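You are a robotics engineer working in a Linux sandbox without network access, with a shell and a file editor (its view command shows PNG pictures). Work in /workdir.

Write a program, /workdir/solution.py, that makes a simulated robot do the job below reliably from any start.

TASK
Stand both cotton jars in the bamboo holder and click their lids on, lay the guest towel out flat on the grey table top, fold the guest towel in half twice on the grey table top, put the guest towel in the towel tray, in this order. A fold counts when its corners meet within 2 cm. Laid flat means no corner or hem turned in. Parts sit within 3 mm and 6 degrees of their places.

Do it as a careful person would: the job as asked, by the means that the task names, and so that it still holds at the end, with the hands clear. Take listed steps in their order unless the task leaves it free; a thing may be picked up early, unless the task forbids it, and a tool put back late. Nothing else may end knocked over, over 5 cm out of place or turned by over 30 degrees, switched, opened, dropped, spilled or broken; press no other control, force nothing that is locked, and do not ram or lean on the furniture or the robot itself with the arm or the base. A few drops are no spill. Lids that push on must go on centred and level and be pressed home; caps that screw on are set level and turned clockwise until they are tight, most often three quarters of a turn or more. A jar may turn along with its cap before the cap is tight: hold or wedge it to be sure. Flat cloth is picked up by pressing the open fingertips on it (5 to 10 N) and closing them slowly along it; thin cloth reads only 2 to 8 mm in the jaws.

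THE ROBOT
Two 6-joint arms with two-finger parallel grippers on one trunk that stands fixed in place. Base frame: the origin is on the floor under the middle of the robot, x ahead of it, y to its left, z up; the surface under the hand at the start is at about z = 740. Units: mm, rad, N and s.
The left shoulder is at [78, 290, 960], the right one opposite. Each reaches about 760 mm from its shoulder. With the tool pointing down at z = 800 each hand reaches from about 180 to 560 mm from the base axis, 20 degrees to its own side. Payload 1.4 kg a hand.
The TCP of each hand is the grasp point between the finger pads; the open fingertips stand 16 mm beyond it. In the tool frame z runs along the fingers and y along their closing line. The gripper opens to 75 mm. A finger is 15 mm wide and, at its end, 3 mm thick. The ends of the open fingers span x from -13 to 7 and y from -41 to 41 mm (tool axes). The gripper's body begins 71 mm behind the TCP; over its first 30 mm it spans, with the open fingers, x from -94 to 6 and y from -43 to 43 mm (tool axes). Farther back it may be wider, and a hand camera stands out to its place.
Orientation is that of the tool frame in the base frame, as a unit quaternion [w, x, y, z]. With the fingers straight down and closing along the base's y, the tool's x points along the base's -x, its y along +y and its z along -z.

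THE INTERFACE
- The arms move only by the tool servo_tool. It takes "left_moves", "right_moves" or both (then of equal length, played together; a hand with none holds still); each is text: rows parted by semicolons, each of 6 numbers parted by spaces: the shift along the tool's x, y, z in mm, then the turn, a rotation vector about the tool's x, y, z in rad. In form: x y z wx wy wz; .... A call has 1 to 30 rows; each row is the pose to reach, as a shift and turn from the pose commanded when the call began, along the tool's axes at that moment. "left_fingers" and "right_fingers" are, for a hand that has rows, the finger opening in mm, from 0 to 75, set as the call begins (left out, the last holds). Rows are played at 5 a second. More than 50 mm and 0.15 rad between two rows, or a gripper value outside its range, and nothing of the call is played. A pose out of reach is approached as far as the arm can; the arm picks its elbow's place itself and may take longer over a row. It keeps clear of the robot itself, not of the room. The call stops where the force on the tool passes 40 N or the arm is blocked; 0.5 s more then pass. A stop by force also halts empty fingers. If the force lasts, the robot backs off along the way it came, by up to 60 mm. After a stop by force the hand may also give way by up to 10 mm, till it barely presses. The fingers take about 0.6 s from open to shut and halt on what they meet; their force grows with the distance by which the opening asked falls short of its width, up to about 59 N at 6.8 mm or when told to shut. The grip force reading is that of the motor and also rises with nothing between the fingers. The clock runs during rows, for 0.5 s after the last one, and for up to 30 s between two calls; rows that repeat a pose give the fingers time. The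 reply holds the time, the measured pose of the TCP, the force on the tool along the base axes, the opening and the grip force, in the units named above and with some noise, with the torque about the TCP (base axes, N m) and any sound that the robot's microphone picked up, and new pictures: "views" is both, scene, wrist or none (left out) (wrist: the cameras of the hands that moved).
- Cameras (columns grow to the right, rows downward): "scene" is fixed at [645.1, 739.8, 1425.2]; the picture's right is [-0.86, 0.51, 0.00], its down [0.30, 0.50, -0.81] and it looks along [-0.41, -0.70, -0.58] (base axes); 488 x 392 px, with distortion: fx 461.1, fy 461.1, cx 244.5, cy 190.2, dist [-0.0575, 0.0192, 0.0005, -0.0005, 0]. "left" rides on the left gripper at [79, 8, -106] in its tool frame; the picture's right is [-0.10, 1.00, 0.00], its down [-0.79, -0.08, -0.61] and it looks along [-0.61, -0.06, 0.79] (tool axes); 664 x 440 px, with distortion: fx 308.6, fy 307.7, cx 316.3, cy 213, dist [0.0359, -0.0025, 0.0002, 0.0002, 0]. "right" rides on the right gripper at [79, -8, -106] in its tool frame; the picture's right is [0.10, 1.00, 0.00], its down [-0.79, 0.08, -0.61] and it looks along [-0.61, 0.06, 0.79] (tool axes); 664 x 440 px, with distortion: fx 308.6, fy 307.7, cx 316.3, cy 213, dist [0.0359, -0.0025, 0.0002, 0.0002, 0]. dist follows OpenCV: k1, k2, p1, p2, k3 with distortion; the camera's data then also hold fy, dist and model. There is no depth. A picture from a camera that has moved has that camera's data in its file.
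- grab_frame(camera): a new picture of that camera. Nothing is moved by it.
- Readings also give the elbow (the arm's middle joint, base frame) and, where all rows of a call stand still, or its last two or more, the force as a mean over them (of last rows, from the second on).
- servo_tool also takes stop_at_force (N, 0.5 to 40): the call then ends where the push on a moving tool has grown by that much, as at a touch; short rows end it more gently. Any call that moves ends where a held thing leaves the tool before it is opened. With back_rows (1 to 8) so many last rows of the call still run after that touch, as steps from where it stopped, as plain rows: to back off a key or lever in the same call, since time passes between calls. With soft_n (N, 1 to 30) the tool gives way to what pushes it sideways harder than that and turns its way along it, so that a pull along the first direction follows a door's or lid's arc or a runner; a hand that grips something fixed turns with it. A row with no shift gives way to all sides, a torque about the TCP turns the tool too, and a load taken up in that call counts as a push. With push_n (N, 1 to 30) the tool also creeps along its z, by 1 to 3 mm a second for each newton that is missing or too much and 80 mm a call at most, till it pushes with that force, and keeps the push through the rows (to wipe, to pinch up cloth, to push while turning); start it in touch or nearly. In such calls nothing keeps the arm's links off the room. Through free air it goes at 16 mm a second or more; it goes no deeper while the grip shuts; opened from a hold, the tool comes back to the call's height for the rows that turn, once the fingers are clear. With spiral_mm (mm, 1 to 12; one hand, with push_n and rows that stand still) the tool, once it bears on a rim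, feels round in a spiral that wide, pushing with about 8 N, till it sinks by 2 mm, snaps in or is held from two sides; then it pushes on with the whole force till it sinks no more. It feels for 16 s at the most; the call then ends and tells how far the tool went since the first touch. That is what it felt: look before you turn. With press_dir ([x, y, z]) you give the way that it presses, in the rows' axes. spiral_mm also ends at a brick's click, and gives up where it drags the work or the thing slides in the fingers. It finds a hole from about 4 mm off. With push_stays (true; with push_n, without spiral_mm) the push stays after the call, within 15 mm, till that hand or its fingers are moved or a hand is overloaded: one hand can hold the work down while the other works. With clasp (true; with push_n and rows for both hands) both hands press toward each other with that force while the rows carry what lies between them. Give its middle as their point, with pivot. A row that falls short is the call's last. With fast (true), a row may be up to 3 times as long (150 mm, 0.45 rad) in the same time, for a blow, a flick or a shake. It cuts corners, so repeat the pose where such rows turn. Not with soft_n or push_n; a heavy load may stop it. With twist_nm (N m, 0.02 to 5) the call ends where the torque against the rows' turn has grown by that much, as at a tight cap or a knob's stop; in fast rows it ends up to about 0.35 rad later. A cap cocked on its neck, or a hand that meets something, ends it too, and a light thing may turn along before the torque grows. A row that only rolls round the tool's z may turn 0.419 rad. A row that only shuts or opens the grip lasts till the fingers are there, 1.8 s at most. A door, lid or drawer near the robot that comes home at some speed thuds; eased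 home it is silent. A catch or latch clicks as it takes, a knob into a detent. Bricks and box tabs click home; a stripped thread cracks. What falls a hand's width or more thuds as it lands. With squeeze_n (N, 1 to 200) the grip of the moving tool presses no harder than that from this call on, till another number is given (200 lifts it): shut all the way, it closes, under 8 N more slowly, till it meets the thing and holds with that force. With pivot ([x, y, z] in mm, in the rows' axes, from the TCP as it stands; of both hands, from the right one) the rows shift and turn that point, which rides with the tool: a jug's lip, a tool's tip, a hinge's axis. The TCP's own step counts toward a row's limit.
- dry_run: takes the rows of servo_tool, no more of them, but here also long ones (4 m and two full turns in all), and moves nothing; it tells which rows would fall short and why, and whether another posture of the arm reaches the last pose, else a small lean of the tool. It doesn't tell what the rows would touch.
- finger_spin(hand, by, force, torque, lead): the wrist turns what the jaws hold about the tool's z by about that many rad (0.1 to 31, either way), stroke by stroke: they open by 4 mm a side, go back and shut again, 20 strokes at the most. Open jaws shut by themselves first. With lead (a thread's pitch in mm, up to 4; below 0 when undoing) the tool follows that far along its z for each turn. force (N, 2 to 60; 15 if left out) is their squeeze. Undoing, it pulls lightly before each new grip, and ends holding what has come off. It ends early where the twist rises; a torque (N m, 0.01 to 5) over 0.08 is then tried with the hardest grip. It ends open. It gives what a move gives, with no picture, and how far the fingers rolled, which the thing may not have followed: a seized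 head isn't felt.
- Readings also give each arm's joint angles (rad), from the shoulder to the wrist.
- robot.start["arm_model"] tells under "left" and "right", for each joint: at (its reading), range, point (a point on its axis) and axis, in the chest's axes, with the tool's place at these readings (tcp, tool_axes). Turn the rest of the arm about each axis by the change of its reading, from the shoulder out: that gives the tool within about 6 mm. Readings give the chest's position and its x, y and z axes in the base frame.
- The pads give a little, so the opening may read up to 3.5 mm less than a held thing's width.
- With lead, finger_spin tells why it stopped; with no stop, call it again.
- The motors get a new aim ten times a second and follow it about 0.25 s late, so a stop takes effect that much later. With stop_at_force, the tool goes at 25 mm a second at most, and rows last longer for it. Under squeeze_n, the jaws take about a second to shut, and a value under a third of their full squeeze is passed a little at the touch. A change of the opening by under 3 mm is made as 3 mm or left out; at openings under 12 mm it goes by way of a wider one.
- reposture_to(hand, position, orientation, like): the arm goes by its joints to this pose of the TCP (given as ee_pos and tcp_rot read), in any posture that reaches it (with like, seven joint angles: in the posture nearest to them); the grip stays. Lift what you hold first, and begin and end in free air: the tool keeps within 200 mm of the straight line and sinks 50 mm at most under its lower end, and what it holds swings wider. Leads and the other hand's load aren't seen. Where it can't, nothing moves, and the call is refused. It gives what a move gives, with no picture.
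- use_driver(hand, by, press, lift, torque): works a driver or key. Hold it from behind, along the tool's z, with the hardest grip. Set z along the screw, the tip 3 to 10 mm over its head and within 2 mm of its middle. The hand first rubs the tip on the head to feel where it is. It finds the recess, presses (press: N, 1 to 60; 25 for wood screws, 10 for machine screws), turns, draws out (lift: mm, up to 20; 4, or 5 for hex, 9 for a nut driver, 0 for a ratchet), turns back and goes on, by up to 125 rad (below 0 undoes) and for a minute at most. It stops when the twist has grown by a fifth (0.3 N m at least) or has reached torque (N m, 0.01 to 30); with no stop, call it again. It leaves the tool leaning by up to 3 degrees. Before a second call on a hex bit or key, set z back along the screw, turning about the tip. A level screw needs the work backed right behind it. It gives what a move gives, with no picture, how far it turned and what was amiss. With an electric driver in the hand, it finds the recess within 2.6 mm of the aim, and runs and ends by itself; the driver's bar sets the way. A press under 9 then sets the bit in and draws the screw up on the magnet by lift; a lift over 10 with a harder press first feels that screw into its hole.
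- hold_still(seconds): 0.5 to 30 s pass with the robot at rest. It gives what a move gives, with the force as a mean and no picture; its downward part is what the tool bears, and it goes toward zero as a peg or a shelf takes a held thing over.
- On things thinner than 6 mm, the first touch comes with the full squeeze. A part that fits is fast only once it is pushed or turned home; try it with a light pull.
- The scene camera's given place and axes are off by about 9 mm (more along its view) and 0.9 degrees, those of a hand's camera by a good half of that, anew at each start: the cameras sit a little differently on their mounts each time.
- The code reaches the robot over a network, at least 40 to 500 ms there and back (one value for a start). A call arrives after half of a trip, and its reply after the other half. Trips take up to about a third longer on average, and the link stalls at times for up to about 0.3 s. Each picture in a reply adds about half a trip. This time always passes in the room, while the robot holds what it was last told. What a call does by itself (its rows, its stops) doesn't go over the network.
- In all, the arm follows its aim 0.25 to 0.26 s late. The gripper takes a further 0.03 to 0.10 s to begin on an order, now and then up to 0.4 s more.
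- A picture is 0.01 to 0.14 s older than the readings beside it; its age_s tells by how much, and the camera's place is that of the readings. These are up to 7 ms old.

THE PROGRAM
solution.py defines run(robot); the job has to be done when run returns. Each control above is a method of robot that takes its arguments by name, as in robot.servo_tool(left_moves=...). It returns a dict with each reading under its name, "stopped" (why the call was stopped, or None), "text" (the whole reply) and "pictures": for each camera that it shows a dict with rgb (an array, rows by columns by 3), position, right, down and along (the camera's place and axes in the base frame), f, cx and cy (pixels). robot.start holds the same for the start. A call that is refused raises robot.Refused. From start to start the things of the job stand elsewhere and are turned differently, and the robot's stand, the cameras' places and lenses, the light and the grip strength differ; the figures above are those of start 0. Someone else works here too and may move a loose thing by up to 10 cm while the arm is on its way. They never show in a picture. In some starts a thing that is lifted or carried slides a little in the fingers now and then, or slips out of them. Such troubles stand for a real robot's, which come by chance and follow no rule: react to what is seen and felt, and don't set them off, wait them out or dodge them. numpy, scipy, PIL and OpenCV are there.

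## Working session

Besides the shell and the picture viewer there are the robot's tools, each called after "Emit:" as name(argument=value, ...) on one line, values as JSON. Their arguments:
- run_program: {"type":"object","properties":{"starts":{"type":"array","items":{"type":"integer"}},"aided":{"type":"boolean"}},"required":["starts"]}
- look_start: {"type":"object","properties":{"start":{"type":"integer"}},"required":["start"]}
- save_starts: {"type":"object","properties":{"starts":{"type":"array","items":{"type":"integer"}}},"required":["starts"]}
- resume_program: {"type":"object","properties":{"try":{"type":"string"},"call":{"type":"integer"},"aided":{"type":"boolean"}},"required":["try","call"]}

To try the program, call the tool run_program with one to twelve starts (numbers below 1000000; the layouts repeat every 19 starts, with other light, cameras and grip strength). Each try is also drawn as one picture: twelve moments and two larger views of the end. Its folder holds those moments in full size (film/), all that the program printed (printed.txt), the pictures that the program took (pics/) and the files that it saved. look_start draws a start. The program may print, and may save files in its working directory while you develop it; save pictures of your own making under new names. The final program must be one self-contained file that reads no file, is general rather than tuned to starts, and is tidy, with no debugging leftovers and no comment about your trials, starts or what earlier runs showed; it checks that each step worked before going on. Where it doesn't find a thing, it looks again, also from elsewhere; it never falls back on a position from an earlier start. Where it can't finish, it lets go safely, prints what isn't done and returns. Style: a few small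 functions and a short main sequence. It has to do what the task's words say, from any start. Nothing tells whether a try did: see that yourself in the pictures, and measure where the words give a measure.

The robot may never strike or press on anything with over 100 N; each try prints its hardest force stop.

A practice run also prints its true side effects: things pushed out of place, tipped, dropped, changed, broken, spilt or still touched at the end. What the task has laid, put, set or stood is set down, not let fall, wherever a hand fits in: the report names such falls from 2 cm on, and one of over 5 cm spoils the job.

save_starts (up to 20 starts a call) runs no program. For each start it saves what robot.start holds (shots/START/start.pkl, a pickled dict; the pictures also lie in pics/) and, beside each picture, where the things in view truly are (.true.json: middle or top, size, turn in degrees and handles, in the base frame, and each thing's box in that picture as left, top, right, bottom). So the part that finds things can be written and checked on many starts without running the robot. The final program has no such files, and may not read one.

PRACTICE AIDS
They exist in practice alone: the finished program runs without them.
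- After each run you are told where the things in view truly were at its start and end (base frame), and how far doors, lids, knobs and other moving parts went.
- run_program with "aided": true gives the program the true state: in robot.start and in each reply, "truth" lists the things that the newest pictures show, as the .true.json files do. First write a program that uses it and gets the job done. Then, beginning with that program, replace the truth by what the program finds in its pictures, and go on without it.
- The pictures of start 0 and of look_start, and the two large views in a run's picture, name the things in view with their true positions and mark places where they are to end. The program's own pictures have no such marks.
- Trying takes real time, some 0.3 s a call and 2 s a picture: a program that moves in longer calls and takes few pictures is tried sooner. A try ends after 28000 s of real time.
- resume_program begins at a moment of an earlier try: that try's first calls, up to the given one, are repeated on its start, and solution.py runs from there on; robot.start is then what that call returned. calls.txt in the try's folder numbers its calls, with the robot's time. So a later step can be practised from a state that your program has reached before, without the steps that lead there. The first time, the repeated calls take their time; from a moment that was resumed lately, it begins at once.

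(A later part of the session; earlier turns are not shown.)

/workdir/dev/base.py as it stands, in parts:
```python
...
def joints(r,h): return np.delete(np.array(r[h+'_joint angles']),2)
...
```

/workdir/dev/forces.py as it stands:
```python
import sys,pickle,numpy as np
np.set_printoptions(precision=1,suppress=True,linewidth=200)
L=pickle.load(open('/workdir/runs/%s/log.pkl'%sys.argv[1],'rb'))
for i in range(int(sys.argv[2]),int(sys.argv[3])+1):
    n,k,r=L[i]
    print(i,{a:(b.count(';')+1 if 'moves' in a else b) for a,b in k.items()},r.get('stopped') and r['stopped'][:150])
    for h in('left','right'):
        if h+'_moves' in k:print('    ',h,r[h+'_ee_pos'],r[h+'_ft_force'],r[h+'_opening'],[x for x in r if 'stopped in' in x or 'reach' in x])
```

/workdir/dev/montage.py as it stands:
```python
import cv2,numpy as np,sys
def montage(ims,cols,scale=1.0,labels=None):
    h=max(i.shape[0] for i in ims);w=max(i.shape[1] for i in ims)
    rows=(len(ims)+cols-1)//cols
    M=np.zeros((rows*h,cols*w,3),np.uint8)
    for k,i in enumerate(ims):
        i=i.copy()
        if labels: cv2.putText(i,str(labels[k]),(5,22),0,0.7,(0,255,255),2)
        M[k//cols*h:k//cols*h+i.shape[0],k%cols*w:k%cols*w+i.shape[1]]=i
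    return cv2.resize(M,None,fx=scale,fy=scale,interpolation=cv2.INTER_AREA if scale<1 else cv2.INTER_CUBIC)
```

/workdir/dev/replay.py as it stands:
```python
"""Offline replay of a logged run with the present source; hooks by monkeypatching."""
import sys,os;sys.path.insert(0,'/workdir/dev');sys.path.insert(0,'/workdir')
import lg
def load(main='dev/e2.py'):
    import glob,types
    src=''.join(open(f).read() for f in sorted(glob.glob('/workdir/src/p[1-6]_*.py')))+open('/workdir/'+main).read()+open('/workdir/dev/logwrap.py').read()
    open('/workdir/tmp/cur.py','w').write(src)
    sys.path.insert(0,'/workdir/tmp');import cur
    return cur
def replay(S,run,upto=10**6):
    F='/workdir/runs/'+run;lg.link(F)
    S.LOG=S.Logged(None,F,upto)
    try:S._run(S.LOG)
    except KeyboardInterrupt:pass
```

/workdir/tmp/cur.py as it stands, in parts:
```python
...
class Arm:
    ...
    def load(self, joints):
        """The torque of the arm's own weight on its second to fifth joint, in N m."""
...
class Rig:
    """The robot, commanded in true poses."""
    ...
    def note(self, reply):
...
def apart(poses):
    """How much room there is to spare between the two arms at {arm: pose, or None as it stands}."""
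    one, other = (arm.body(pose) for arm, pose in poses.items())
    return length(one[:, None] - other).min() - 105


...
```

```bash
cd /workdir; python3 dev/forces.py 074_start49 182 185; python3 dev/forces.py 074_start49 239 243;  python3 dev/forces.py 074_start49 285 290; grep -n "^\[\(18[0-9]\|23[5-9]\|24[0-4]\|28[0-9]\|290\)\]" runs/074_start49/dbg.txt | cut -c1-220
```

```text
182 {'left_moves': 23, 'right_moves': 23} None
     left [582.6, 180.3, 779.6] [-6.7, 0.5, 11.2] 2.9 []
     right [572.0, -208.7, 767.0] [-8.7, -1.5, 2.9] 2.5 []
183 {'left_moves': 3, 'left_fingers': 30, 'right_moves': 3, 'right_fingers': 30} None
     left [575.2, 180.9, 768.5] [-6.4, 1.5, 0.0] 29.5 []
     right [571.8, -206.6, 767.2] [-0.4, 0.4, -0.2] 29.5 []
184 {'left_moves': 6, 'right_moves': 6} stopped in row 6 (left hand): the force on the tool passed its limit at 40 N (the readings are from after the stop); the commanded pose is now the mea
     left [591.0, 177.2, 801.8] [-1.5, -0.8, -3.7] 29.5 ['stopped in row 6 (left hand)']
     right [573.3, -207.5, 829.6] [-2.3, -1.0, 2.0] 29.5 ['stopped in row 6 (left hand)']
185 {'left_moves': 12, 'left_fingers': 75, 'right_moves': 12, 'right_fingers': 75} None
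     left [389.1, 70.2, 996.1] [4.6, -2.5, 1.9] 74.9 []
     right [388.3, -113.6, 980.7] [0.2, -0.2, -1.5] 74.9 []
239 {'left_moves': 7} None
     left [417.5, -94.3, 787.6] [-7.1, 6.9, 1.1] 5.4 []
240 {'left_moves': 3, 'left_fingers': 28} None
     left [415.9, -94.1, 784.6] [8.5, -6.8, 0.3] 28.4 []
241 {'left_moves': 9} stopped in row 8 (left hand): the force on the tool passed its limit at 40 N (the readings are from after the stop); the commanded pose is now the mea
     left [404.8, -104.4, 794.9] [-7.4, 8.1, -6.5] 25.6 ['stopped in row 8 (left hand)']
242 {'left_moves': 10, 'left_fingers': 75, 'right_moves': 10, 'right_fingers': 75} stopped in row 2 (left hand): the force on the tool passed its limit at 40 N (the readings are from after the stop); the commanded pose is now the mea
     left [407.0, -107.9, 799.5] [1.7, -0.6, 0.9] 74.9 ['stopped in row 2 (left hand)']
     right [290.4, -368.9, 981.9] [2.4, -0.9, 1.7] 74.9 ['stopped in row 2 (left hand)']
243 {'views': 'wrist', 'left_moves': 1, 'right_moves': 1} None
     left [406.9, -107.8, 799.2] [1.4, -2.1, 2.0] 74.9 []
     right [290.4, -368.9, 981.9] [2.4, -0.6, 0.7] 74.9 []
285 {'left_moves': 3, 'left_fingers': 50, 'right_moves': 3, 'right_fingers': 50} None
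     left [374.7, -87.6, 834.8] [3.7, -3.9, 1.1] 49.7 []
     right [412.7, -232.9, 785.5] [-0.9, 0.7, -1.0] 50.0 []
286 {'left_moves': 6, 'right_moves': 6} None
     left [402.1, -117.0, 913.9] [-4.6, 4.7, -3.4] 49.7 []
     right [414.7, -233.3, 858.2] [-1.8, -0.3, -1.3] 50.0 []
287 {'left_moves': 8, 'left_fingers': 75, 'right_moves': 8, 'right_fingers': 75} stopped in row 2 (left hand): the force on the tool passed its limit at 40 N (the readings are from after the stop); the commanded pose is now the mea
     left [396.2, -112.7, 874.9] [-14.1, 18.0, -4.5] 74.5 ['right hand out of reach, approached as far as the arm can', 'stopped in row 2 (left hand)']
     right [415.2, -234.3, 858.5] [2.0, 0.2, -0.3] 74.9 ['right hand out of reach, approached as far as the arm can', 'stopped in row 2 (left hand)']
288 {'views': 'wrist', 'left_moves': 1, 'right_moves': 1} stopped in row 1 (left hand): the force on the tool passed its limit at 40 N (the readings are from after the stop) (hand on the other arm); the comma
     left [398.7, -121.9, 875.9] [-14.3, 17.0, -2.3] 74.5 ['stopped in row 1 (left hand)']
     right [419.4, -241.1, 855.4] [2.6, -0.4, -5.5] 74.9 ['stopped in row 1 (left hand)']
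289 {'views': 'wrist', 'left_moves': 1, 'right_moves': 1} stopped in row 1 (left hand): the force on the tool passed its limit at 40 N (the readings are from after the stop); the commanded pose is now the mea
     left [394.5, -119.0, 862.4] [6.2, -6.9, -1.2] 74.5 ['stopped in row 1 (left hand)']
     right [420.2, -243.2, 854.4] [0.6, 0.2, -0.4] 74.9 ['stopped in row 1 (left hand)']
290 {'views': 'wrist', 'left_moves': 1, 'right_moves': 1} None
     left [394.5, -118.9, 862.4] [5.9, -6.9, -1.1] 74.5 []
     right [420.1, -243.2, 854.4] [-1.1, 0.1, 0.1] 74.9 []
82:[180] lifted left tilt 5 rest 2 op 2.9 right tilt 5 rest 3 op 2.5 [[577,-197,750],[307,-183,773],[343,231,766],[612,193,743]] 0.93 l[341,219,767] r[310,-170,767]
83:[181] hanging lengths [285, 296] [[261,-221,763],[225,-218,1057],[228,197,1051],[260,190,767]] 0.13 l[228,185,1052] r[230,-205,1050]
84:[184] released [[290,-228,743],[583,-212,750],[567,198,749],[275,189,743]] 1.0
85:[189] seen 3 views [[290,-228,743],[583,-212,750],[567,198,749],[275,189,743]] 1.0
86:[189] sides [418.6 419.  269.3 298.9] share 1.01 [[544.0, 205.0], [591.0, -211.0], [275.0, 191.0], [292.0, -228.0]]
87:[189] box [[563.0, 211.0], [590.0, -212.0], [261.0, 192.0], [288.0, -231.0]] [423.2 302.6] fill 0.94 REL [[0,0,3],[294,16,10],[278,426,9],[-14,417,3]] short 294 292 long 410 417 diag 508 506 open 1.00
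88:[189] ROUND 5 share 1.01 hem [[275.0, 191.0], [292.0, -228.0]]
117:[235] stage 5.4 [[478,-100,747],[476,-101,754],[481,26,891],[462,66,885]] 0.27 l[406,35,882]
118:[236] again left [474.5 -98.4] [-1.9 -2.1]
119:[237] stage 5.4 [[478,-100,747],[477,-101,754],[484,-28,830],[463,10,828]] 0.26 l[410,-23,825]
120:[238] again left [ 476.6 -100.3] [-1.9 -2.5]
121:[239] over 5.4 [[483,-102,745],[481,-104,752],[485,-80,778],[463,-50,793]] 0.26 l[414,-73,764] lean 5
122:[241] FOLD2
137:[281] JAM 1 None
138:[283] lifted left tilt 12 rest 77 op 0.0 [[384,-168,743],[407,-230,776],[404,-230,788],[425,-221,812]] 0.25 l[373,-62,812]
139:[286] released [[384,-168,743],[406,-252,752],[411,-265,775],[432,-255,781]] 0.27
```

```bash
cd /workdir; cat tmp/t13.py | head -40; cat > tmp/t60.py <<'E'
import sys,pickle,numpy as np,os
os.system('cat src/p[1-6]_*.py > tmp/cur.py');sys.path.insert(0,'tmp')
from cur import *
import glob
np.set_printoptions(precision=1,suppress=True,linewidth=200)
class R: pass
for f in sorted(glob.glob('runs/074_*')):
    L=pickle.load(open(f+'/log.pkl','rb'))
    r=R();r.start=L[0][2];rig=Rig(r)
    for i,(n,k,rep) in enumerate(L):
        if 'left_ee_pos' not in rep: continue
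        rig.note(rep)
        ap=apart({a:None for a in rig.arms})
        keys=[x[:40] for x in rep if 'reach' in x]
        if rig.reply.get('stopped') or keys or ap<12:
            st=rep.get('stopped') or ''
            if 'has grown' in st or 'touch' in st: continue
            print(f[-2:],i,'apart %.0f'%ap,'elbow',[round(a.joints[2],2) for a in rig.arms],[a.reading[:3,3].round() for a in rig.arms],st[:30],st[30:][-0:][:0],'OTHER' if 'other arm' in st else '', 'blocked' if 'blocked' in st else '',[str(rep[x])[:90] for x in rep if 'reach' in x])
E
python3 tmp/t60.py
```

```text
import sys,json,glob,pickle,time;sys.path.insert(0,'/workdir/dev')
import replay,numpy as np,cv2
S=replay.load();S.DBG=lambda*a:print(*a,end=' ')
from montage import montage
NAME={'bamboo holder':'holder','towel tray':'tray','grey table top':'table'}
def layout(s):
    T={}
    for f in glob.glob(f'/workdir/shots/{s}/pics/*.true.json')+glob.glob(f'/workdir/shots/{s+19}/pics/*.true.json'):
        for t in json.load(open(f))['things']:
            c=t.get('centre',t.get('top'))
            if t['name'] in NAME: T[NAME[t['name']]]=S.Thing(NAME[t['name']],S.frame([c[0],c[1],740],S.about_z(np.radians(t['yaw']))))
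            if t['name']=='guest towel':tw=np.array(t['own_corners'])
    class R: start=pickle.load(open(f'/workdir/shots/{s}/start.pkl','rb'))
    sc=S.Scene(S.Rig(R));sc.things=list(T.values())
    if not sc.all('tray'): sc.things.append(S.Thing('tray',sc.one('table').pose@S.frame([375,-150,0])))
    far=max(S.pockets(sc),key=lambda p:S.reach_to(sc,p));a=min(sc.rig.arms,key=lambda a:a.distance(far))
    if a.distance(far)>665: sc.one('holder').pose=S.shifted(sc.one('holder').pose,S.at_height(-S.toward(a.bearing(far))*(a.distance(far)-655),0))
    for p in S.pockets(sc): sc.things+=[S.Thing('green jar',S.frame(p)),S.Thing('lid',S.frame(p+[0,0,64]))]
    return sc,tw
if __name__=='__main__':
  ims=[]
  for s in range(19):
    sc,tw=layout(s);t0=time.time();print(s,end=' ')
    im=np.full((300,400,3),255,np.uint8);px=lambda p:np.stack([200-np.asarray(p)[...,1]/4,260-np.asarray(p)[...,0]/4],-1).round().astype(np.int32)
    for t in sc.things:
        z=S.KINDS[t.kind].size
        if len(z)==2: cv2.polylines(im,[px(S.carry(t.pose,np.array([[1,1,0],[1,-1,0],[-1,-1,0],[-1,1,0]])*[z[0]/2,z[1]/2,0]))],True,(0,0,0))
    cv2.rectangle(im,px([168,437]).tolist(),px([-68,-437]).tolist(),(150,150,150))
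    for a in sc.rig.arms: cv2.circle(im,px(a.foot).tolist(),660//4,(255,200,200))
    for k,p in enumerate(tw):cv2.circle(im,px(p).tolist(),2,(0,0,255) if k==2 else (0,160,0),-1)
    try:
        st=S.find_station(sc);cv2.polylines(im,[px(S.station_points(st,np.array([1,1,-1,-1])*210,np.array([1,-1,-1,1])*150))],True,(160,160,0),2)
    except S.Failed as e:print(e,end='')
    print('%.1fs'%(time.time()-t0));ims.append(im)
  cv2.imwrite('tmp/v.png',montage(ims,5,0.8,[str(i) for i in range(19)]))
40 285 apart 106 elbow [np.float64(1.04), np.float64(1.59)] [array([ 346.,   17., 1015.]), array([ 337., -213.,  985.])] stopped in row 12 (right hand)   blocked []
40 416 apart 445 elbow [np.float64(1.81), np.float64(1.31)] [array([280., 368., 980.]), array([ 410., -169.,  774.])] stopped in row 1 (right hand):    []
43 36 apart 503 elbow [np.float64(1.2), np.float64(1.76)] [array([607., 376., 801.]), array([ 297., -371.,  980.])] stopped in row 8 (left hand):     []
43 38 apart 503 elbow [np.float64(1.47), np.float64(1.76)] [array([592., 371., 790.]), array([ 297., -371.,  980.])] stopped in row 4 (left hand):     []
43 54 apart 507 elbow [np.float64(2.37), np.float64(1.76)] [array([334., 384., 818.]), array([ 297., -371.,  980.])] stopped in row 4 (left hand):     []
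44 24 apart 5 elbow [np.float64(1.77), np.float64(0.85)] [array([285., 369., 978.]), array([273., 295., 923.])]     []
44 25 apart 5 elbow [np.float64(1.77), np.float64(0.85)] [array([285., 369., 978.]), array([273., 295., 923.])]     []
44 51 apart 502 elbow [np.float64(1.31), np.float64(1.79)] [array([498., 339., 819.]), array([ 292., -368.,  977.])] stopped in row 7 (left hand):     []
44 190 apart 31 elbow [np.float64(1.28), np.float64(0.5)] [array([408., 226., 973.]), array([361.,  54., 905.])]     ['row 4 (row 4: the arm would meet the other arm; short by 22.0 mm and 0.052 rad)']
46 31 apart 442 elbow [np.float64(1.79), np.float64(1.02)] [array([289., 372., 979.]), array([ 556., -118.,  802.])] stopped in row 8 (right hand):    []
46 33 apart 447 elbow [np.float64(1.79), np.float64(1.07)] [array([289., 372., 979.]), array([ 556., -122.,  792.])] stopped in row 4 (right hand):    []
47 113 apart 245 elbow [np.float64(0.98), np.float64(0.76)] [array([571., 120., 769.]), array([ 574., -222.,  768.])]     ["row 1 (row 1: the arm can't take that pose from this posture; short by 0.0 mm and 0.07 rad"]
47 167 apart 334 elbow [np.float64(1.78), np.float64(0.8)] [array([292., 376., 982.]), array([486., -11., 770.])] stopped in row 1 (right hand):    []
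47 219 apart 354 elbow [np.float64(0.85), np.float64(0.83)] [array([574., 177., 770.]), array([ 572., -278.,  763.])]     ["row 1 (row 1: the arm can't take that pose from this posture; short by 0.0 mm and 0.052 ra"]
47 298 apart 331 elbow [np.float64(1.78), np.float64(0.89)] [array([295., 375., 980.]), array([455., -24., 770.])] stopped in row 1 (right hand):    []
49 184 apart 204 elbow [np.float64(0.53), np.float64(0.66)] [array([591., 177., 802.]), array([ 573., -208.,  830.])] stopped in row 6 (left hand):     []
49 241 apart 198 elbow [np.float64(0.45), np.float64(1.75)] [array([ 405., -104.,  795.]), array([ 290., -369.,  982.])] stopped in row 8 (left hand):     []
49 242 apart 196 elbow [np.float64(0.46), np.float64(1.74)] [array([ 407., -108.,  800.]), array([ 290., -369.,  982.])] stopped in row 2 (left hand):     []
49 251 apart 475 elbow [np.float64(1.78), np.float64(0.72)] [array([302., 373., 982.]), array([ 472., -184.,  925.])]     ['row 11 (row 11: joint 4 at its end (1 is at the shoulder); short by 24.0 mm and 0.052 rad)']
49 261 apart 30 elbow [np.float64(0.74), np.float64(1.63)] [array([368., -95., 860.]), array([ 411., -232.,  795.])]     ['row 1 (row 1: the arm would meet the other arm; short by 13.0 mm and 0.0 rad)']
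49 262 apart 30 elbow [np.float64(0.75), np.float64(1.63)] [array([367., -95., 859.]), array([ 411., -232.,  795.])]     ['row 1 (row 1: the arm would meet the other arm; short by 4.0 mm and 0.017 rad)']
49 263 apart 30 elbow [np.float64(0.76), np.float64(1.63)] [array([366., -95., 858.]), array([ 411., -232.,  795.])]     ['row 1 (row 1: the arm would meet the other arm; short by 8.0 mm and 0.017 rad)']
49 264 apart 30 elbow [np.float64(0.75), np.float64(1.63)] [array([366., -94., 859.]), array([ 411., -232.,  795.])]     ['row 1 (row 1: the arm would meet the other arm; short by 7.0 mm and 0.017 rad)']
49 265 apart 30 elbow [np.float64(0.75), np.float64(1.63)] [array([366., -94., 859.]), array([ 411., -232.,  795.])]     ['row 1 (row 1: the arm would meet the other arm; short by 12.0 mm and 0.0 rad)']
49 266 apart 31 elbow [np.float64(0.74), np.float64(1.63)] [array([365., -94., 859.]), array([ 411., -232.,  795.])]     ['row 2 (row 2: the arm would meet the other arm; short by 5.0 mm and 0.017 rad)']
49 267 apart 31 elbow [np.float64(0.75), np.float64(1.63)] [array([365., -94., 859.]), array([ 411., -232.,  795.])]     ['row 1 (row 1: the arm would meet the other arm; short by 18.0 mm and 0.0 rad)']
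49 268 apart 31 elbow [np.float64(0.75), np.float64(1.63)] [array([365., -94., 859.]), array([ 411., -232.,  795.])]     ['row 1 (row 1: the arm would meet the other arm; short by 4.0 mm and 0.017 rad)']
49 269 apart 31 elbow [np.float64(0.76), np.float64(1.63)] [array([366., -95., 859.]), array([ 411., -232.,  795.])]     ['row 1 (row 1: the arm would meet the other arm; short by 6.0 mm and 0.0 rad)']
49 270 apart 31 elbow [np.float64(0.76), np.float64(1.63)] [array([366., -95., 859.]), array([ 411., -232.,  795.])]     ['row 1 (row 1: the arm would meet the other arm; short by 12.0 mm and 0.017 rad)']
49 271 apart 30 elbow [np.float64(0.75), np.float64(1.63)] [array([366., -95., 859.]), array([ 411., -232.,  795.])]     ['row 1 (row 1: the arm would meet the other arm; short by 12.0 mm and 0.0 rad)']
49 272 apart 31 elbow [np.float64(0.74), np.float64(1.63)] [array([365., -94., 859.]), array([ 411., -232.,  795.])]     ['row 2 (row 2: the arm would meet the other arm; short by 40.0 mm and 0.087 rad)']
49 273 apart 31 elbow [np.float64(0.74), np.float64(1.63)] [array([365., -94., 859.]), array([ 411., -232.,  795.])]     ['row 1 (row 1: the arm would meet the other arm; short by 19.0 mm and 0.035 rad)']
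49 275 apart 31 elbow [np.float64(0.78), np.float64(1.63)] [array([365., -92., 850.]), array([ 411., -232.,  795.])]     ['row 1 (row 1: the arm would meet the other arm; short by 8.0 mm and 0.017 rad)']
49 276 apart 31 elbow [np.float64(0.78), np.float64(1.63)] [array([366., -92., 850.]), array([ 411., -232.,  795.])]     ['row 1 (row 1: the arm would meet the other arm; short by 44.0 mm and 0.087 rad)']
49 277 apart 31 elbow [np.float64(0.78), np.float64(1.63)] [array([366., -92., 850.]), array([ 411., -232.,  795.])]     ['row 1 (row 1: the arm would meet the other arm; short by 12.0 mm and 0.017 rad)']
49 278 apart 31 elbow [np.float64(0.77), np.float64(1.63)] [array([366., -90., 851.]), array([ 411., -231.,  795.])]     ['row 2 (row 2: the arm would meet the other arm; short by 40.0 mm and 0.087 rad)']
49 279 apart 31 elbow [np.float64(0.77), np.float64(1.63)] [array([366., -90., 851.]), array([ 411., -231.,  795.])]     ['row 1 (row 1: the arm would meet the other arm; short by 22.0 mm and 0.035 rad)']
49 281 apart 29 elbow [np.float64(0.78), np.float64(1.63)] [array([374., -87., 835.]), array([ 412., -231.,  795.])]     ['row 2 (row 2: the arm would meet the other arm; short by 11.0 mm and 0.017 rad)']
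49 282 apart 29 elbow [np.float64(0.79), np.float64(1.63)] [array([374., -87., 833.]), array([ 412., -231.,  795.])]     ['row 1 (row 1: the arm would meet the other arm; short by 39.0 mm and 0.07 rad)']
49 283 apart 29 elbow [np.float64(0.79), np.float64(1.63)] [array([374., -87., 833.]), array([ 412., -231.,  795.])]     ['row 1 (row 1: the arm would meet the other arm; short by 12.0 mm and 0.017 rad)']
49 287 apart 10 elbow [np.float64(0.24), np.float64(1.51)] [array([ 396., -113.,  875.]), array([ 415., -234.,  858.])] stopped in row 2 (left hand):     ['row 2 (row 2: the arm would meet the other arm; short by 25.0 mm and 0.035 rad)']
49 288 apart 7 elbow [np.float64(0.38), np.float64(1.52)] [array([ 399., -122.,  876.]), array([ 419., -241.,  855.])] stopped in row 1 (left hand):   OTHER  []
49 289 apart 10 elbow [np.float64(0.41), np.float64(1.52)] [array([ 394., -119.,  862.]), array([ 420., -243.,  854.])] stopped in row 1 (left hand):     []
49 290 apart 10 elbow [np.float64(0.42), np.float64(1.52)] [array([ 394., -119.,  862.]), array([ 420., -243.,  854.])]     []
49 376 apart 213 elbow [np.float64(0.53), np.float64(0.69)] [array([603., 175., 812.]), array([ 570., -218.,  836.])] stopped in row 6 (left hand):     []
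49 377 apart 214 elbow [np.float64(0.55), np.float64(0.71)] [array([597., 177., 801.]), array([ 569., -218.,  835.])] stopped in row 2 (left hand):     []
49 437 apart 196 elbow [np.float64(0.48), np.float64(1.75)] [array([ 422., -108.,  829.]), array([ 289., -371.,  981.])] stopped in row 1 (left hand):     []
53 59 apart 430 elbow [np.float64(1.19), np.float64(1.83)] [array([646.,  61., 786.]), array([ 280., -367.,  975.])] stopped in row 4 (left hand):     []
53 74 apart 383 elbow [np.float64(1.35), np.float64(1.83)] [array([413., 112., 770.]), array([ 280., -367.,  975.])] stopped in row 7 (left hand):     []
54 118 apart 235 elbow [np.float64(0.81), np.float64(0.8)] [array([551., -68., 782.]), array([ 550., -407.,  785.])]     ["row 1 (row 1: the arm can't take that pose from this posture; short by 0.0 mm and 0.07 rad"]
54 119 apart 241 elbow [np.float64(0.63), np.float64(0.32)] [array([552., -67., 856.]), array([ 562., -415.,  828.])]     ["row 5 (row 5: the arm can't take that pose from this posture; short by 14.0 mm and 0.0 rad"]
54 156 apart 125 elbow [np.float64(0.76), np.float64(0.24)] [array([544., -83., 841.]), array([ 566., -403.,  829.])]     ['row 5 (row 5: joint 4 at its end (1 is at the shoulder); short by 4.0 mm and 0.0 rad)']
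54 240 apart 482 elbow [np.float64(1.81), np.float64(1.64)] [array([292., 376., 982.]), array([ 435., -203.,  770.])] stopped in row 1 (right hand):    []
54 317 apart 249 elbow [np.float64(0.89), np.float64(0.77)] [array([550., -56., 778.]), array([ 554., -410.,  773.])]     ["row 1 (row 1: the arm can't take that pose from this posture; short by 0.0 mm and 0.087 ra"]
54 318 apart 259 elbow [np.float64(0.75), np.float64(0.24)] [array([552., -57., 840.]), array([ 565., -424.,  822.])]     ["row 4 (row 4: the arm can't take that pose from this posture; short by 8.0 mm and 0.0 rad)"]
54 341 apart 264 elbow [np.float64(0.97), np.float64(0.68)] [array([548., -46., 776.]), array([ 564., -421.,  773.])]     ["row 1 (row 1: the arm can't take that pose from this posture; short by 0.0 mm and 0.07 rad"]
54 342 apart 278 elbow [np.float64(0.84), np.float64(0.32)] [array([550., -46., 837.]), array([ 565., -436.,  814.])]     ["row 4 (row 4: the arm can't take that pose from this posture; short by 17.0 mm and 0.0 rad"]
54 354 apart 230 elbow [np.float64(0.8), np.float64(0.82)] [array([549., -70., 779.]), array([ 557., -406.,  770.])]     ["row 1 (row 1: the arm can't take that pose from this posture; short by 0.0 mm and 0.052 ra"]
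55 102 apart 42 elbow [np.float64(1.11), np.float64(0.91)] [array([394., 112., 993.]), array([395., -74., 989.])]     ['row 7 (row 7: the arm would meet the other arm; short by 7.0 mm and 0.0 rad)']
55 166 apart 298 elbow [np.float64(1.79), np.float64(0.82)] [array([295., 374., 978.]), array([462.,   2., 773.])] stopped in row 1 (right hand):    []
55 189 apart 277 elbow [np.float64(1.79), np.float64(0.44)] [array([295., 373., 978.]), array([442.,  -1., 873.])]     ['row 2 (row 2: joint 4 at its end (1 is at the shoulder); short by 12.0 mm and 0.0 rad)']
55 222 apart 24 elbow [np.float64(0.58), np.float64(1.63)] [array([452., -29., 810.]), array([ 413., -191.,  798.])]     ['row 3 (row 3: the arm would meet the other arm; short by 5.0 mm and 0.0 rad)']
55 223 apart 25 elbow [np.float64(0.58), np.float64(1.63)] [array([451., -29., 809.]), array([ 413., -191.,  798.])]     ['row 1 (row 1: the arm would meet the other arm; short by 5.0 mm and 0.0 rad)']
55 224 apart 24 elbow [np.float64(0.59), np.float64(1.63)] [array([452., -30., 809.]), array([ 413., -191.,  798.])]     ['row 1 (row 1: the arm would meet the other arm; short by 7.0 mm and 0.017 rad)']
55 225 apart 25 elbow [np.float64(0.59), np.float64(1.63)] [array([451., -28., 808.]), array([ 413., -192.,  798.])]     ['row 1 (row 1: the arm would meet the other arm; short by 8.0 mm and 0.017 rad)']
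55 226 apart 25 elbow [np.float64(0.59), np.float64(1.63)] [array([451., -28., 808.]), array([ 413., -191.,  797.])]     ['row 1 (row 1: the arm would meet the other arm; short by 12.0 mm and 0.0 rad)']
55 228 apart 21 elbow [np.float64(0.54), np.float64(1.63)] [array([453., -34., 820.]), array([ 413., -191.,  797.])]     ['row 3 (row 3: the arm would meet the other arm; short by 10.0 mm and 0.0 rad)']
55 229 apart 22 elbow [np.float64(0.55), np.float64(1.63)] [array([452., -33., 819.]), array([ 413., -191.,  797.])]     ['row 1 (row 1: the arm would meet the other arm; short by 5.0 mm and 0.017 rad)']
55 230 apart 22 elbow [np.float64(0.54), np.float64(1.63)] [array([452., -33., 818.]), array([ 413., -191.,  797.])]     ['row 1 (row 1: the arm would meet the other arm; short by 7.0 mm and 0.017 rad)']
55 231 apart 23 elbow [np.float64(0.57), np.float64(1.63)] [array([450., -31., 815.]), array([ 413., -191.,  797.])]     ['row 1 (row 1: the arm would meet the other arm; short by 13.0 mm and 0.035 rad)']
55 232 apart 23 elbow [np.float64(0.57), np.float64(1.63)] [array([450., -31., 815.]), array([ 413., -191.,  797.])]     ['row 1 (row 1: the arm would meet the other arm; short by 10.0 mm and 0.0 rad)']
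55 236 apart 38 elbow [np.float64(0.89), np.float64(1.12)] [array([412.,  71., 983.]), array([ 413., -106.,  948.])]     ['row 7 (row 7: the arm would meet the other arm; short by 14.0 mm and 0.017 rad)']
55 270 apart 39 elbow [np.float64(1.12), np.float64(0.89)] [array([385., 111., 996.]), array([399., -73., 989.])]     ['row 11 (row 11: the arm would meet the other arm; short by 4.0 mm and 0.0 rad)']
55 357 apart 311 elbow [np.float64(1.79), np.float64(0.95)] [array([298., 374., 977.]), array([431., -13., 772.])] stopped in row 1 (right hand):    []
57 32 apart 493 elbow [np.float64(1.33), np.float64(1.77)] [array([540., 233., 797.]), array([ 271., -365.,  982.])] stopped in row 8 (left hand):     []
57 48 apart 402 elbow [np.float64(1.03), np.float64(1.77)] [array([512., 154., 802.]), array([ 271., -365.,  982.])] stopped in row 8 (left hand):     []
57 125 apart 92 elbow [np.float64(1.04), np.float64(1.55)] [array([ 339.,    7., 1005.]), array([ 337., -218.,  989.])] stopped in row 13 (right hand)   blocked []
57 228 apart 92 elbow [np.float64(1.05), np.float64(1.56)] [array([ 342.,    8., 1003.]), array([ 334., -218.,  988.])] stopped in row 13 (right hand)   blocked []
57 334 apart 445 elbow [np.float64(1.81), np.float64(1.28)] [array([274., 364., 978.]), array([ 409., -179.,  776.])] stopped in row 1 (right hand):    []
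58 49 apart 494 elbow [np.float64(1.8), np.float64(1.12)] [array([307., 376., 980.]), array([ 622., -230.,  806.])] stopped in row 8 (right hand):    []
58 51 apart 494 elbow [np.float64(1.8), np.float64(1.17)] [array([307., 376., 980.]), array([ 624., -229.,  797.])] stopped in row 4 (right hand):    []
58 176 apart 152 elbow [np.float64(0.51), np.float64(0.36)] [array([ 509., -138.,  841.]), array([ 538., -480.,  843.])] stopped in row 1 (left hand):     []
58 216 apart 175 elbow [np.float64(0.51), np.float64(1.15)] [array([ 416., -137.,  821.]), array([ 456., -509.,  843.])] stopped in row 1 (left hand):     []
58 220 apart 164 elbow [np.float64(0.51), np.float64(1.17)] [array([ 430., -156.,  853.]), array([ 456., -508.,  832.])] stopped in row 6 (left hand):     []
58 252 apart 503 elbow [np.float64(1.81), np.float64(1.68)] [array([308., 373., 978.]), array([ 417., -351.,  769.])] stopped in row 1 (right hand):    []
58 288 apart 481 elbow [np.float64(1.81), np.float64(2.4)] [array([308., 374., 978.]), array([   8., -449.,  878.])]     ["row 13 (row 13: the arm would meet the robot's body; short by 5.0 mm and 0.017 rad)"]
```

```bash
cd /workdir; python3 dev/forces.py 074_start57 122 130; grep -n "^\[\(1[0-3][0-9]\)\]" runs/074_start57/dbg.txt | cut -c1-260; python3 - <<'E'
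import pickle
L=pickle.load(open('/workdir/runs/074_start57/log.pkl','rb'))
print(L[125][2]['stopped']); print(L[125][2]['text'][:1200])
E
```

```text
122 {'left_moves': 22, 'right_moves': 22} None
     left [539.6, 47.1, 766.6] [-8.9, 3.6, 1.8] 4.2 []
     right [534.3, -317.2, 767.1] [9.9, 2.0, -0.7] 4.2 []
123 {'left_moves': 3, 'left_fingers': 50, 'right_moves': 3, 'right_fingers': 50} None
     left [536.2, 54.3, 763.4] [3.2, -2.2, -0.3] 50.1 []
     right [539.4, -323.2, 766.9] [3.7, -0.1, 2.3] 49.8 []
124 {'left_moves': 6, 'right_moves': 6} None
     left [534.8, 57.7, 835.3] [5.4, -3.0, -2.7] 50.1 []
     right [534.4, -327.0, 836.6] [3.5, -0.1, -2.7] 49.8 []
125 {'left_moves': 13, 'left_fingers': 75, 'right_moves': 13, 'right_fingers': 75} stopped in row 13 (right hand): the arm was blocked; the commanded pose is now the measured one
     left [338.7, 6.6, 1005.0] [0.4, -0.5, 0.8] 75.0 ['stopped in row 13 (right hand)']
     right [336.9, -217.7, 988.6] [-3.2, -2.5, -2.5] 74.7 ['stopped in row 13 (right hand)']
126 {'views': 'wrist', 'left_moves': 1, 'right_moves': 1} None
     left [338.7, 6.6, 1005.0] [1.1, -0.8, 0.7] 75.0 []
     right [334.1, -218.5, 987.6] [-4.3, -1.8, -2.1] 74.7 []
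127 {'views': 'wrist', 'left_moves': 1, 'right_moves': 1} None
     left [338.7, 6.6, 1005.0] [0.4, -1.0, 0.1] 75.0 []
     right [333.8, -218.6, 987.6] [-3.7, -1.2, -2.3] 74.7 []
128 {'left_moves': 15} None
     left [276.0, 363.7, 979.2] [-2.7, -2.3, -1.0] 75.0 []
129 {'right_moves': 9, 'right_fingers': 60} None
     right [575.0, -137.4, 846.5] [-6.0, -2.2, 0.2] 60.3 []
130 {'right_moves': 7} None
     right [597.2, -129.1, 748.1] [-9.7, -3.0, 2.0] 60.3 []
56:[103] seen 2 views [[364,-225,744],[457,-95,743],[388,101,858],[342,-14,743]] 0.4
57:[108] lifted right tilt 0 rest 4 op 7.8 [[362,-227,767],[455,-103,743],[388,101,858],[341,-15,743]] 0.37 r[343,-232,765]
58:[113] released [[357,-223,748],[458,-96,743],[388,101,858],[342,-11,743]] 0.4
59:[118] lifted right tilt 0 rest 3 op 4.5 [[353,-220,746],[455,-102,743],[388,101,858],[342,-12,743]] 0.39 r[344,-235,768]
60:[121] taut 366.3 [4.2, 4.2] [[176,-304,989],[250,-261,910],[230,54,1035],[207,-48,855]] 0.18 l[221,49,1054] r[212,-317,1050]
61:[124] released [[508,-340,768],[462,-270,747],[579,84,743],[372,-53,744]] 0.47
62:[127] seen 2 views [[508,-340,768],[462,-270,747],[579,84,743],[372,-53,744]] 0.47
63:[127] box [[573.0, 93.0], [776.0, -233.0], [365.0, -36.0], [567.0, -362.0]] [383.7 245.5] fill 0.60 REL [[-71,-424,28],[-118,-354,7],[0,0,3],[-207,-137,4]] short 84 249 long 373 318 diag 430 235 open 0.47
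64:[127] ROUND 1 share 0.48 hem False
65:[133] lifted right tilt 30 rest -1 op 0.0 [[509,-340,768],[462,-270,747],[579,84,743],[372,-53,744]] 0.47 r[616,-118,759]
66:[138] lifted right tilt 30 rest -1 op 0.0 [[509,-340,768],[462,-270,747],[579,84,743],[372,-53,744]] 0.47 r[616,-117,763]
stopped in row 13 (right hand): the arm was blocked; the commanded pose is now the measured one
clock: 381.8
left_ee_pos: [338.7, 6.6, 1005.0]
left_tcp_rot: [0.095, 0.355, 0.929, -0.045]
left_ft_force: [0.4, -0.5, 0.8]
left_mean force: [4.82, -4.98, 2.83]
left_moment: [0.0, -0.02, 0.01]
left_opening: 75.0
left_finger_force: 0.0
left_joint angles: [0.803, 0.527, 0.0, 1.038, 1.367, 1.569, 0.072]
left_elbow: [166.1, 190.1, 1187.9]
right_ee_pos: [336.9, -217.7, 988.6]
right_tcp_rot: [0.013, -0.135, 0.991, -0.013]
right_ft_force: [-3.2, -2.5, -2.5]
right_mean force: [-2.89, -1.33, -1.42]
right_moment: [0.02, -0.01, -0.01]
right_opening: 74.7
right_finger_force: 0.0
right_joint angles: [0.302, 0.211, 0.0, 1.553, 1.354, 1.602, 0.031]
right_elbow: [131.9, -278.1, 1217.9]
left joints allow a turn about the tool's z of: [2.094, -1.92]
right joints allow a turn about the tool's z of: [2.094, -2.094]
chest position: [-0.0, 0.1, 960.0]
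chest axes: [[1.0, 0.0, 0.0], [0.0, 1.0, 0.0], [0.0, 0.0, 1.0]]
stops so far: 1
stopped in row 13 (right hand): the arm was blocked; the commanded pose is now the measured one
```

```bash
cd /workdir; grep -n "ROUND\|hanging\|sides\|FOLD\|TRAY" runs/074_start40/dbg.txt | cut -c1-200; cat dev/tops.py; cat dev/lay2.py
```

```text
43:[82] ROUND 0 share 0.32 hem False
52:[107] ROUND 1 share 0.65 hem False
59:[120] ROUND 2 share 0.78 hem False
72:[166] ROUND 3 share 0.61 hem [[579.0, 92.0], [373.0, -219.0]]
78:[178] ROUND 4 share 0.81 hem False
87:[201] ROUND 5 share 0.58 hem False
96:[227] ROUND 6 share 0.63 hem [[375.0, -4.0], [580.0, -389.0]]
102:[242] ROUND 7 share 0.62 hem [[365.0, -7.0], [499.0, -391.0]]
105:[244] ROUND 8 share 0.62 hem [[365.0, -7.0], [500.0, -390.0]]
108:[246] ROUND 9 share 0.62 hem [[365.0, -7.0], [499.0, -389.0]]
111:[248] ROUND 10 share 0.62 hem [[366.0, -5.0], [499.0, -389.0]]
114:[250] ROUND 11 share 0.62 hem [[365.0, -6.0], [498.0, -388.0]]
117:[252] ROUND 12 share 0.62 hem [[364.0, -7.0], [498.0, -388.0]]
128:[287] ROUND 13 share 0.59 hem [[393.0, -16.0], [560.0, -393.0]]
134:[302] ROUND 14 share 0.55 hem False
147:[348] ROUND 15 share 0.62 hem [[566.0, 98.0], [363.0, -220.0]]
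151:[355] hanging lengths [276, 279] [[215,-312,1049],[236,-333,771],[225,62,762],[218,64,1038]] 0.15 l[214,44,1051] r[216,-305,1051]
154:[363] sides [398.3 421.7 288.5 298.2] share 1.00 [[567.0, 70.0], [578.0, -328.0], [278.0, 73.0], [280.0, -349.0]]
156:[363] ROUND 16 share 1.00 hem [[278.0, 73.0], [280.0, -349.0]]
169:[381] FOLD1
181:[404] FOLD2
188:[420] hanging 17.1 REL [[0,0,190],[-8,-17,204],[-9,-17,213],[-17,-11,225]] short 19 10 long 1 20 diag 19 11 open 0.10
191:[429] TRAY
import sys,glob,cv2;sys.path.insert(0,'/workdir/dev')
from montage import montage
cols,sc=int(sys.argv[1]),float(sys.argv[2]);ims=[];lab=[]
for a in sys.argv[3:]:
    run,_,sel=a.partition('=')
    for d in sorted(glob.glob('/workdir/runs/'+run)):
        F=sorted(glob.glob(d+'/top_*.png'))
        for f in (eval('F[%s]'%sel) if sel else F):
            im=cv2.imread(f);ims.append(im[70:-70,70:-70]);lab.append(d.split('start')[-1]+':'+f[-7:-4])
cv2.imwrite('/workdir/tmp/v.png',montage(ims,cols,sc,lab))
"""python3 dev/lay2.py GLOB: F1 offsets and F2/tray offsets by layer; u inward along hems, v inward along the open end"""
import sys,glob,re,json,numpy as np
def rel(l): return np.array(json.loads(re.search(r'REL (\[\[.*?\]\])',l).group(1)),float)
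def box(l): return np.array(json.loads(re.search(r'box (\[\[.*?\]\])',l).group(1)),float)
def fmt(P): return ' '.join('(%3d,%3d,%2d)'%tuple(np.round(p)) for p in P)
def spread(P): return max(np.hypot(*(a-b)[:2]) for a in P for b in P)
unit=lambda v:v/np.hypot(*v)
ALL={}
for d in sorted(sum([glob.glob('/workdir/runs/%s*'%r) for r in sys.argv[1:]],[])):
    try: L=open(d+'/dbg.txt').read().split('\n')
    except OSError: continue
    state=None;F1=None;lifted='';var=''
    for l in L:
        t=l.split('] ',1)[-1];c=l.split(']')[0][1:]
        if t.startswith('variant'): var=t[8:70]
        if t.startswith(('FOLD1','FOLD2','TRAY')): state=t[:5].strip()
        if t.startswith('ROUND'): state=None
        if t.startswith('lifted') and 'tilt' in t: lifted=t.split('[[')[0][7:]
        if t.startswith('seen') and '[[' in t: absolute=np.array(json.loads(re.search(r'(\[\[.*?\]\])',t).group(1)),float)
        if t.startswith('box') and 'REL' in t and state=='FOLD1': F1=rel(t);A1=absolute;B1=box(t);state=None
        elif t.startswith('box') and 'REL' in t and state in('FOLD2','TRAY') and F1 is not None:
            P=rel(t);B=box(t)
            if state=='FOLD2':
                if spread(P)>70: print(d.split('/')[-1],c,'bad',int(spread(P)));state=None;continue
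                rest=[0,1] if P[[0,1],2].sum()<P[[2,3],2].sum() else [2,3]
                rest.sort(key=lambda k:F1[k,2]);order=[rest[0],rest[1],3-rest[1],3-rest[0]]
                u=unit((F1[order[3]]-F1[order[0]])[:2]);v=np.array([-u[1],u[0]]);v*=np.sign(v@(B1.mean(0)-A1[:,:2].mean(0)));hand=np.sign(u[0]*v[1]-u[1]*v[0]);axes=np.array([u,v])
                G=np.c_[F1[:,:2]@axes.T,F1[:,2]][order];a=G[1]-G[0];b=(G[2]-G[3])*[-1,1,1]
                head='%-12s @%3s F1 rest(%3d,%3d) lift(%3d,%3d)'%(d.split('/')[-1].replace('start',''),c,a[0],a[1],b[0],b[1])
            else:
                far=B[np.argsort(np.hypot(*(B-absolute[:,:2].mean(0)).T))];u=unit(far[2]-far[0]);axes=np.array([u,hand*np.array([-u[1],u[0]])]);head=' '*46
            Q=np.c_[(P[:,:2]-P[order[0],:2])@axes.T,P[:,2]][order]
            print(head,'%-5s %s max %2d d %3d %s'%(state,fmt(Q[1:]),spread(Q),Q[3,0]-Q[2,0],lifted),var if state=='FOLD2' else '');ALL.setdefault(state,[]).append(Q[1:]);state=None
for k,v in ALL.items(): print(k,len(v),'median',fmt(np.median(v,0)),'mad',fmt(1.48*np.median(abs(v-np.median(v,0)),0)))
```

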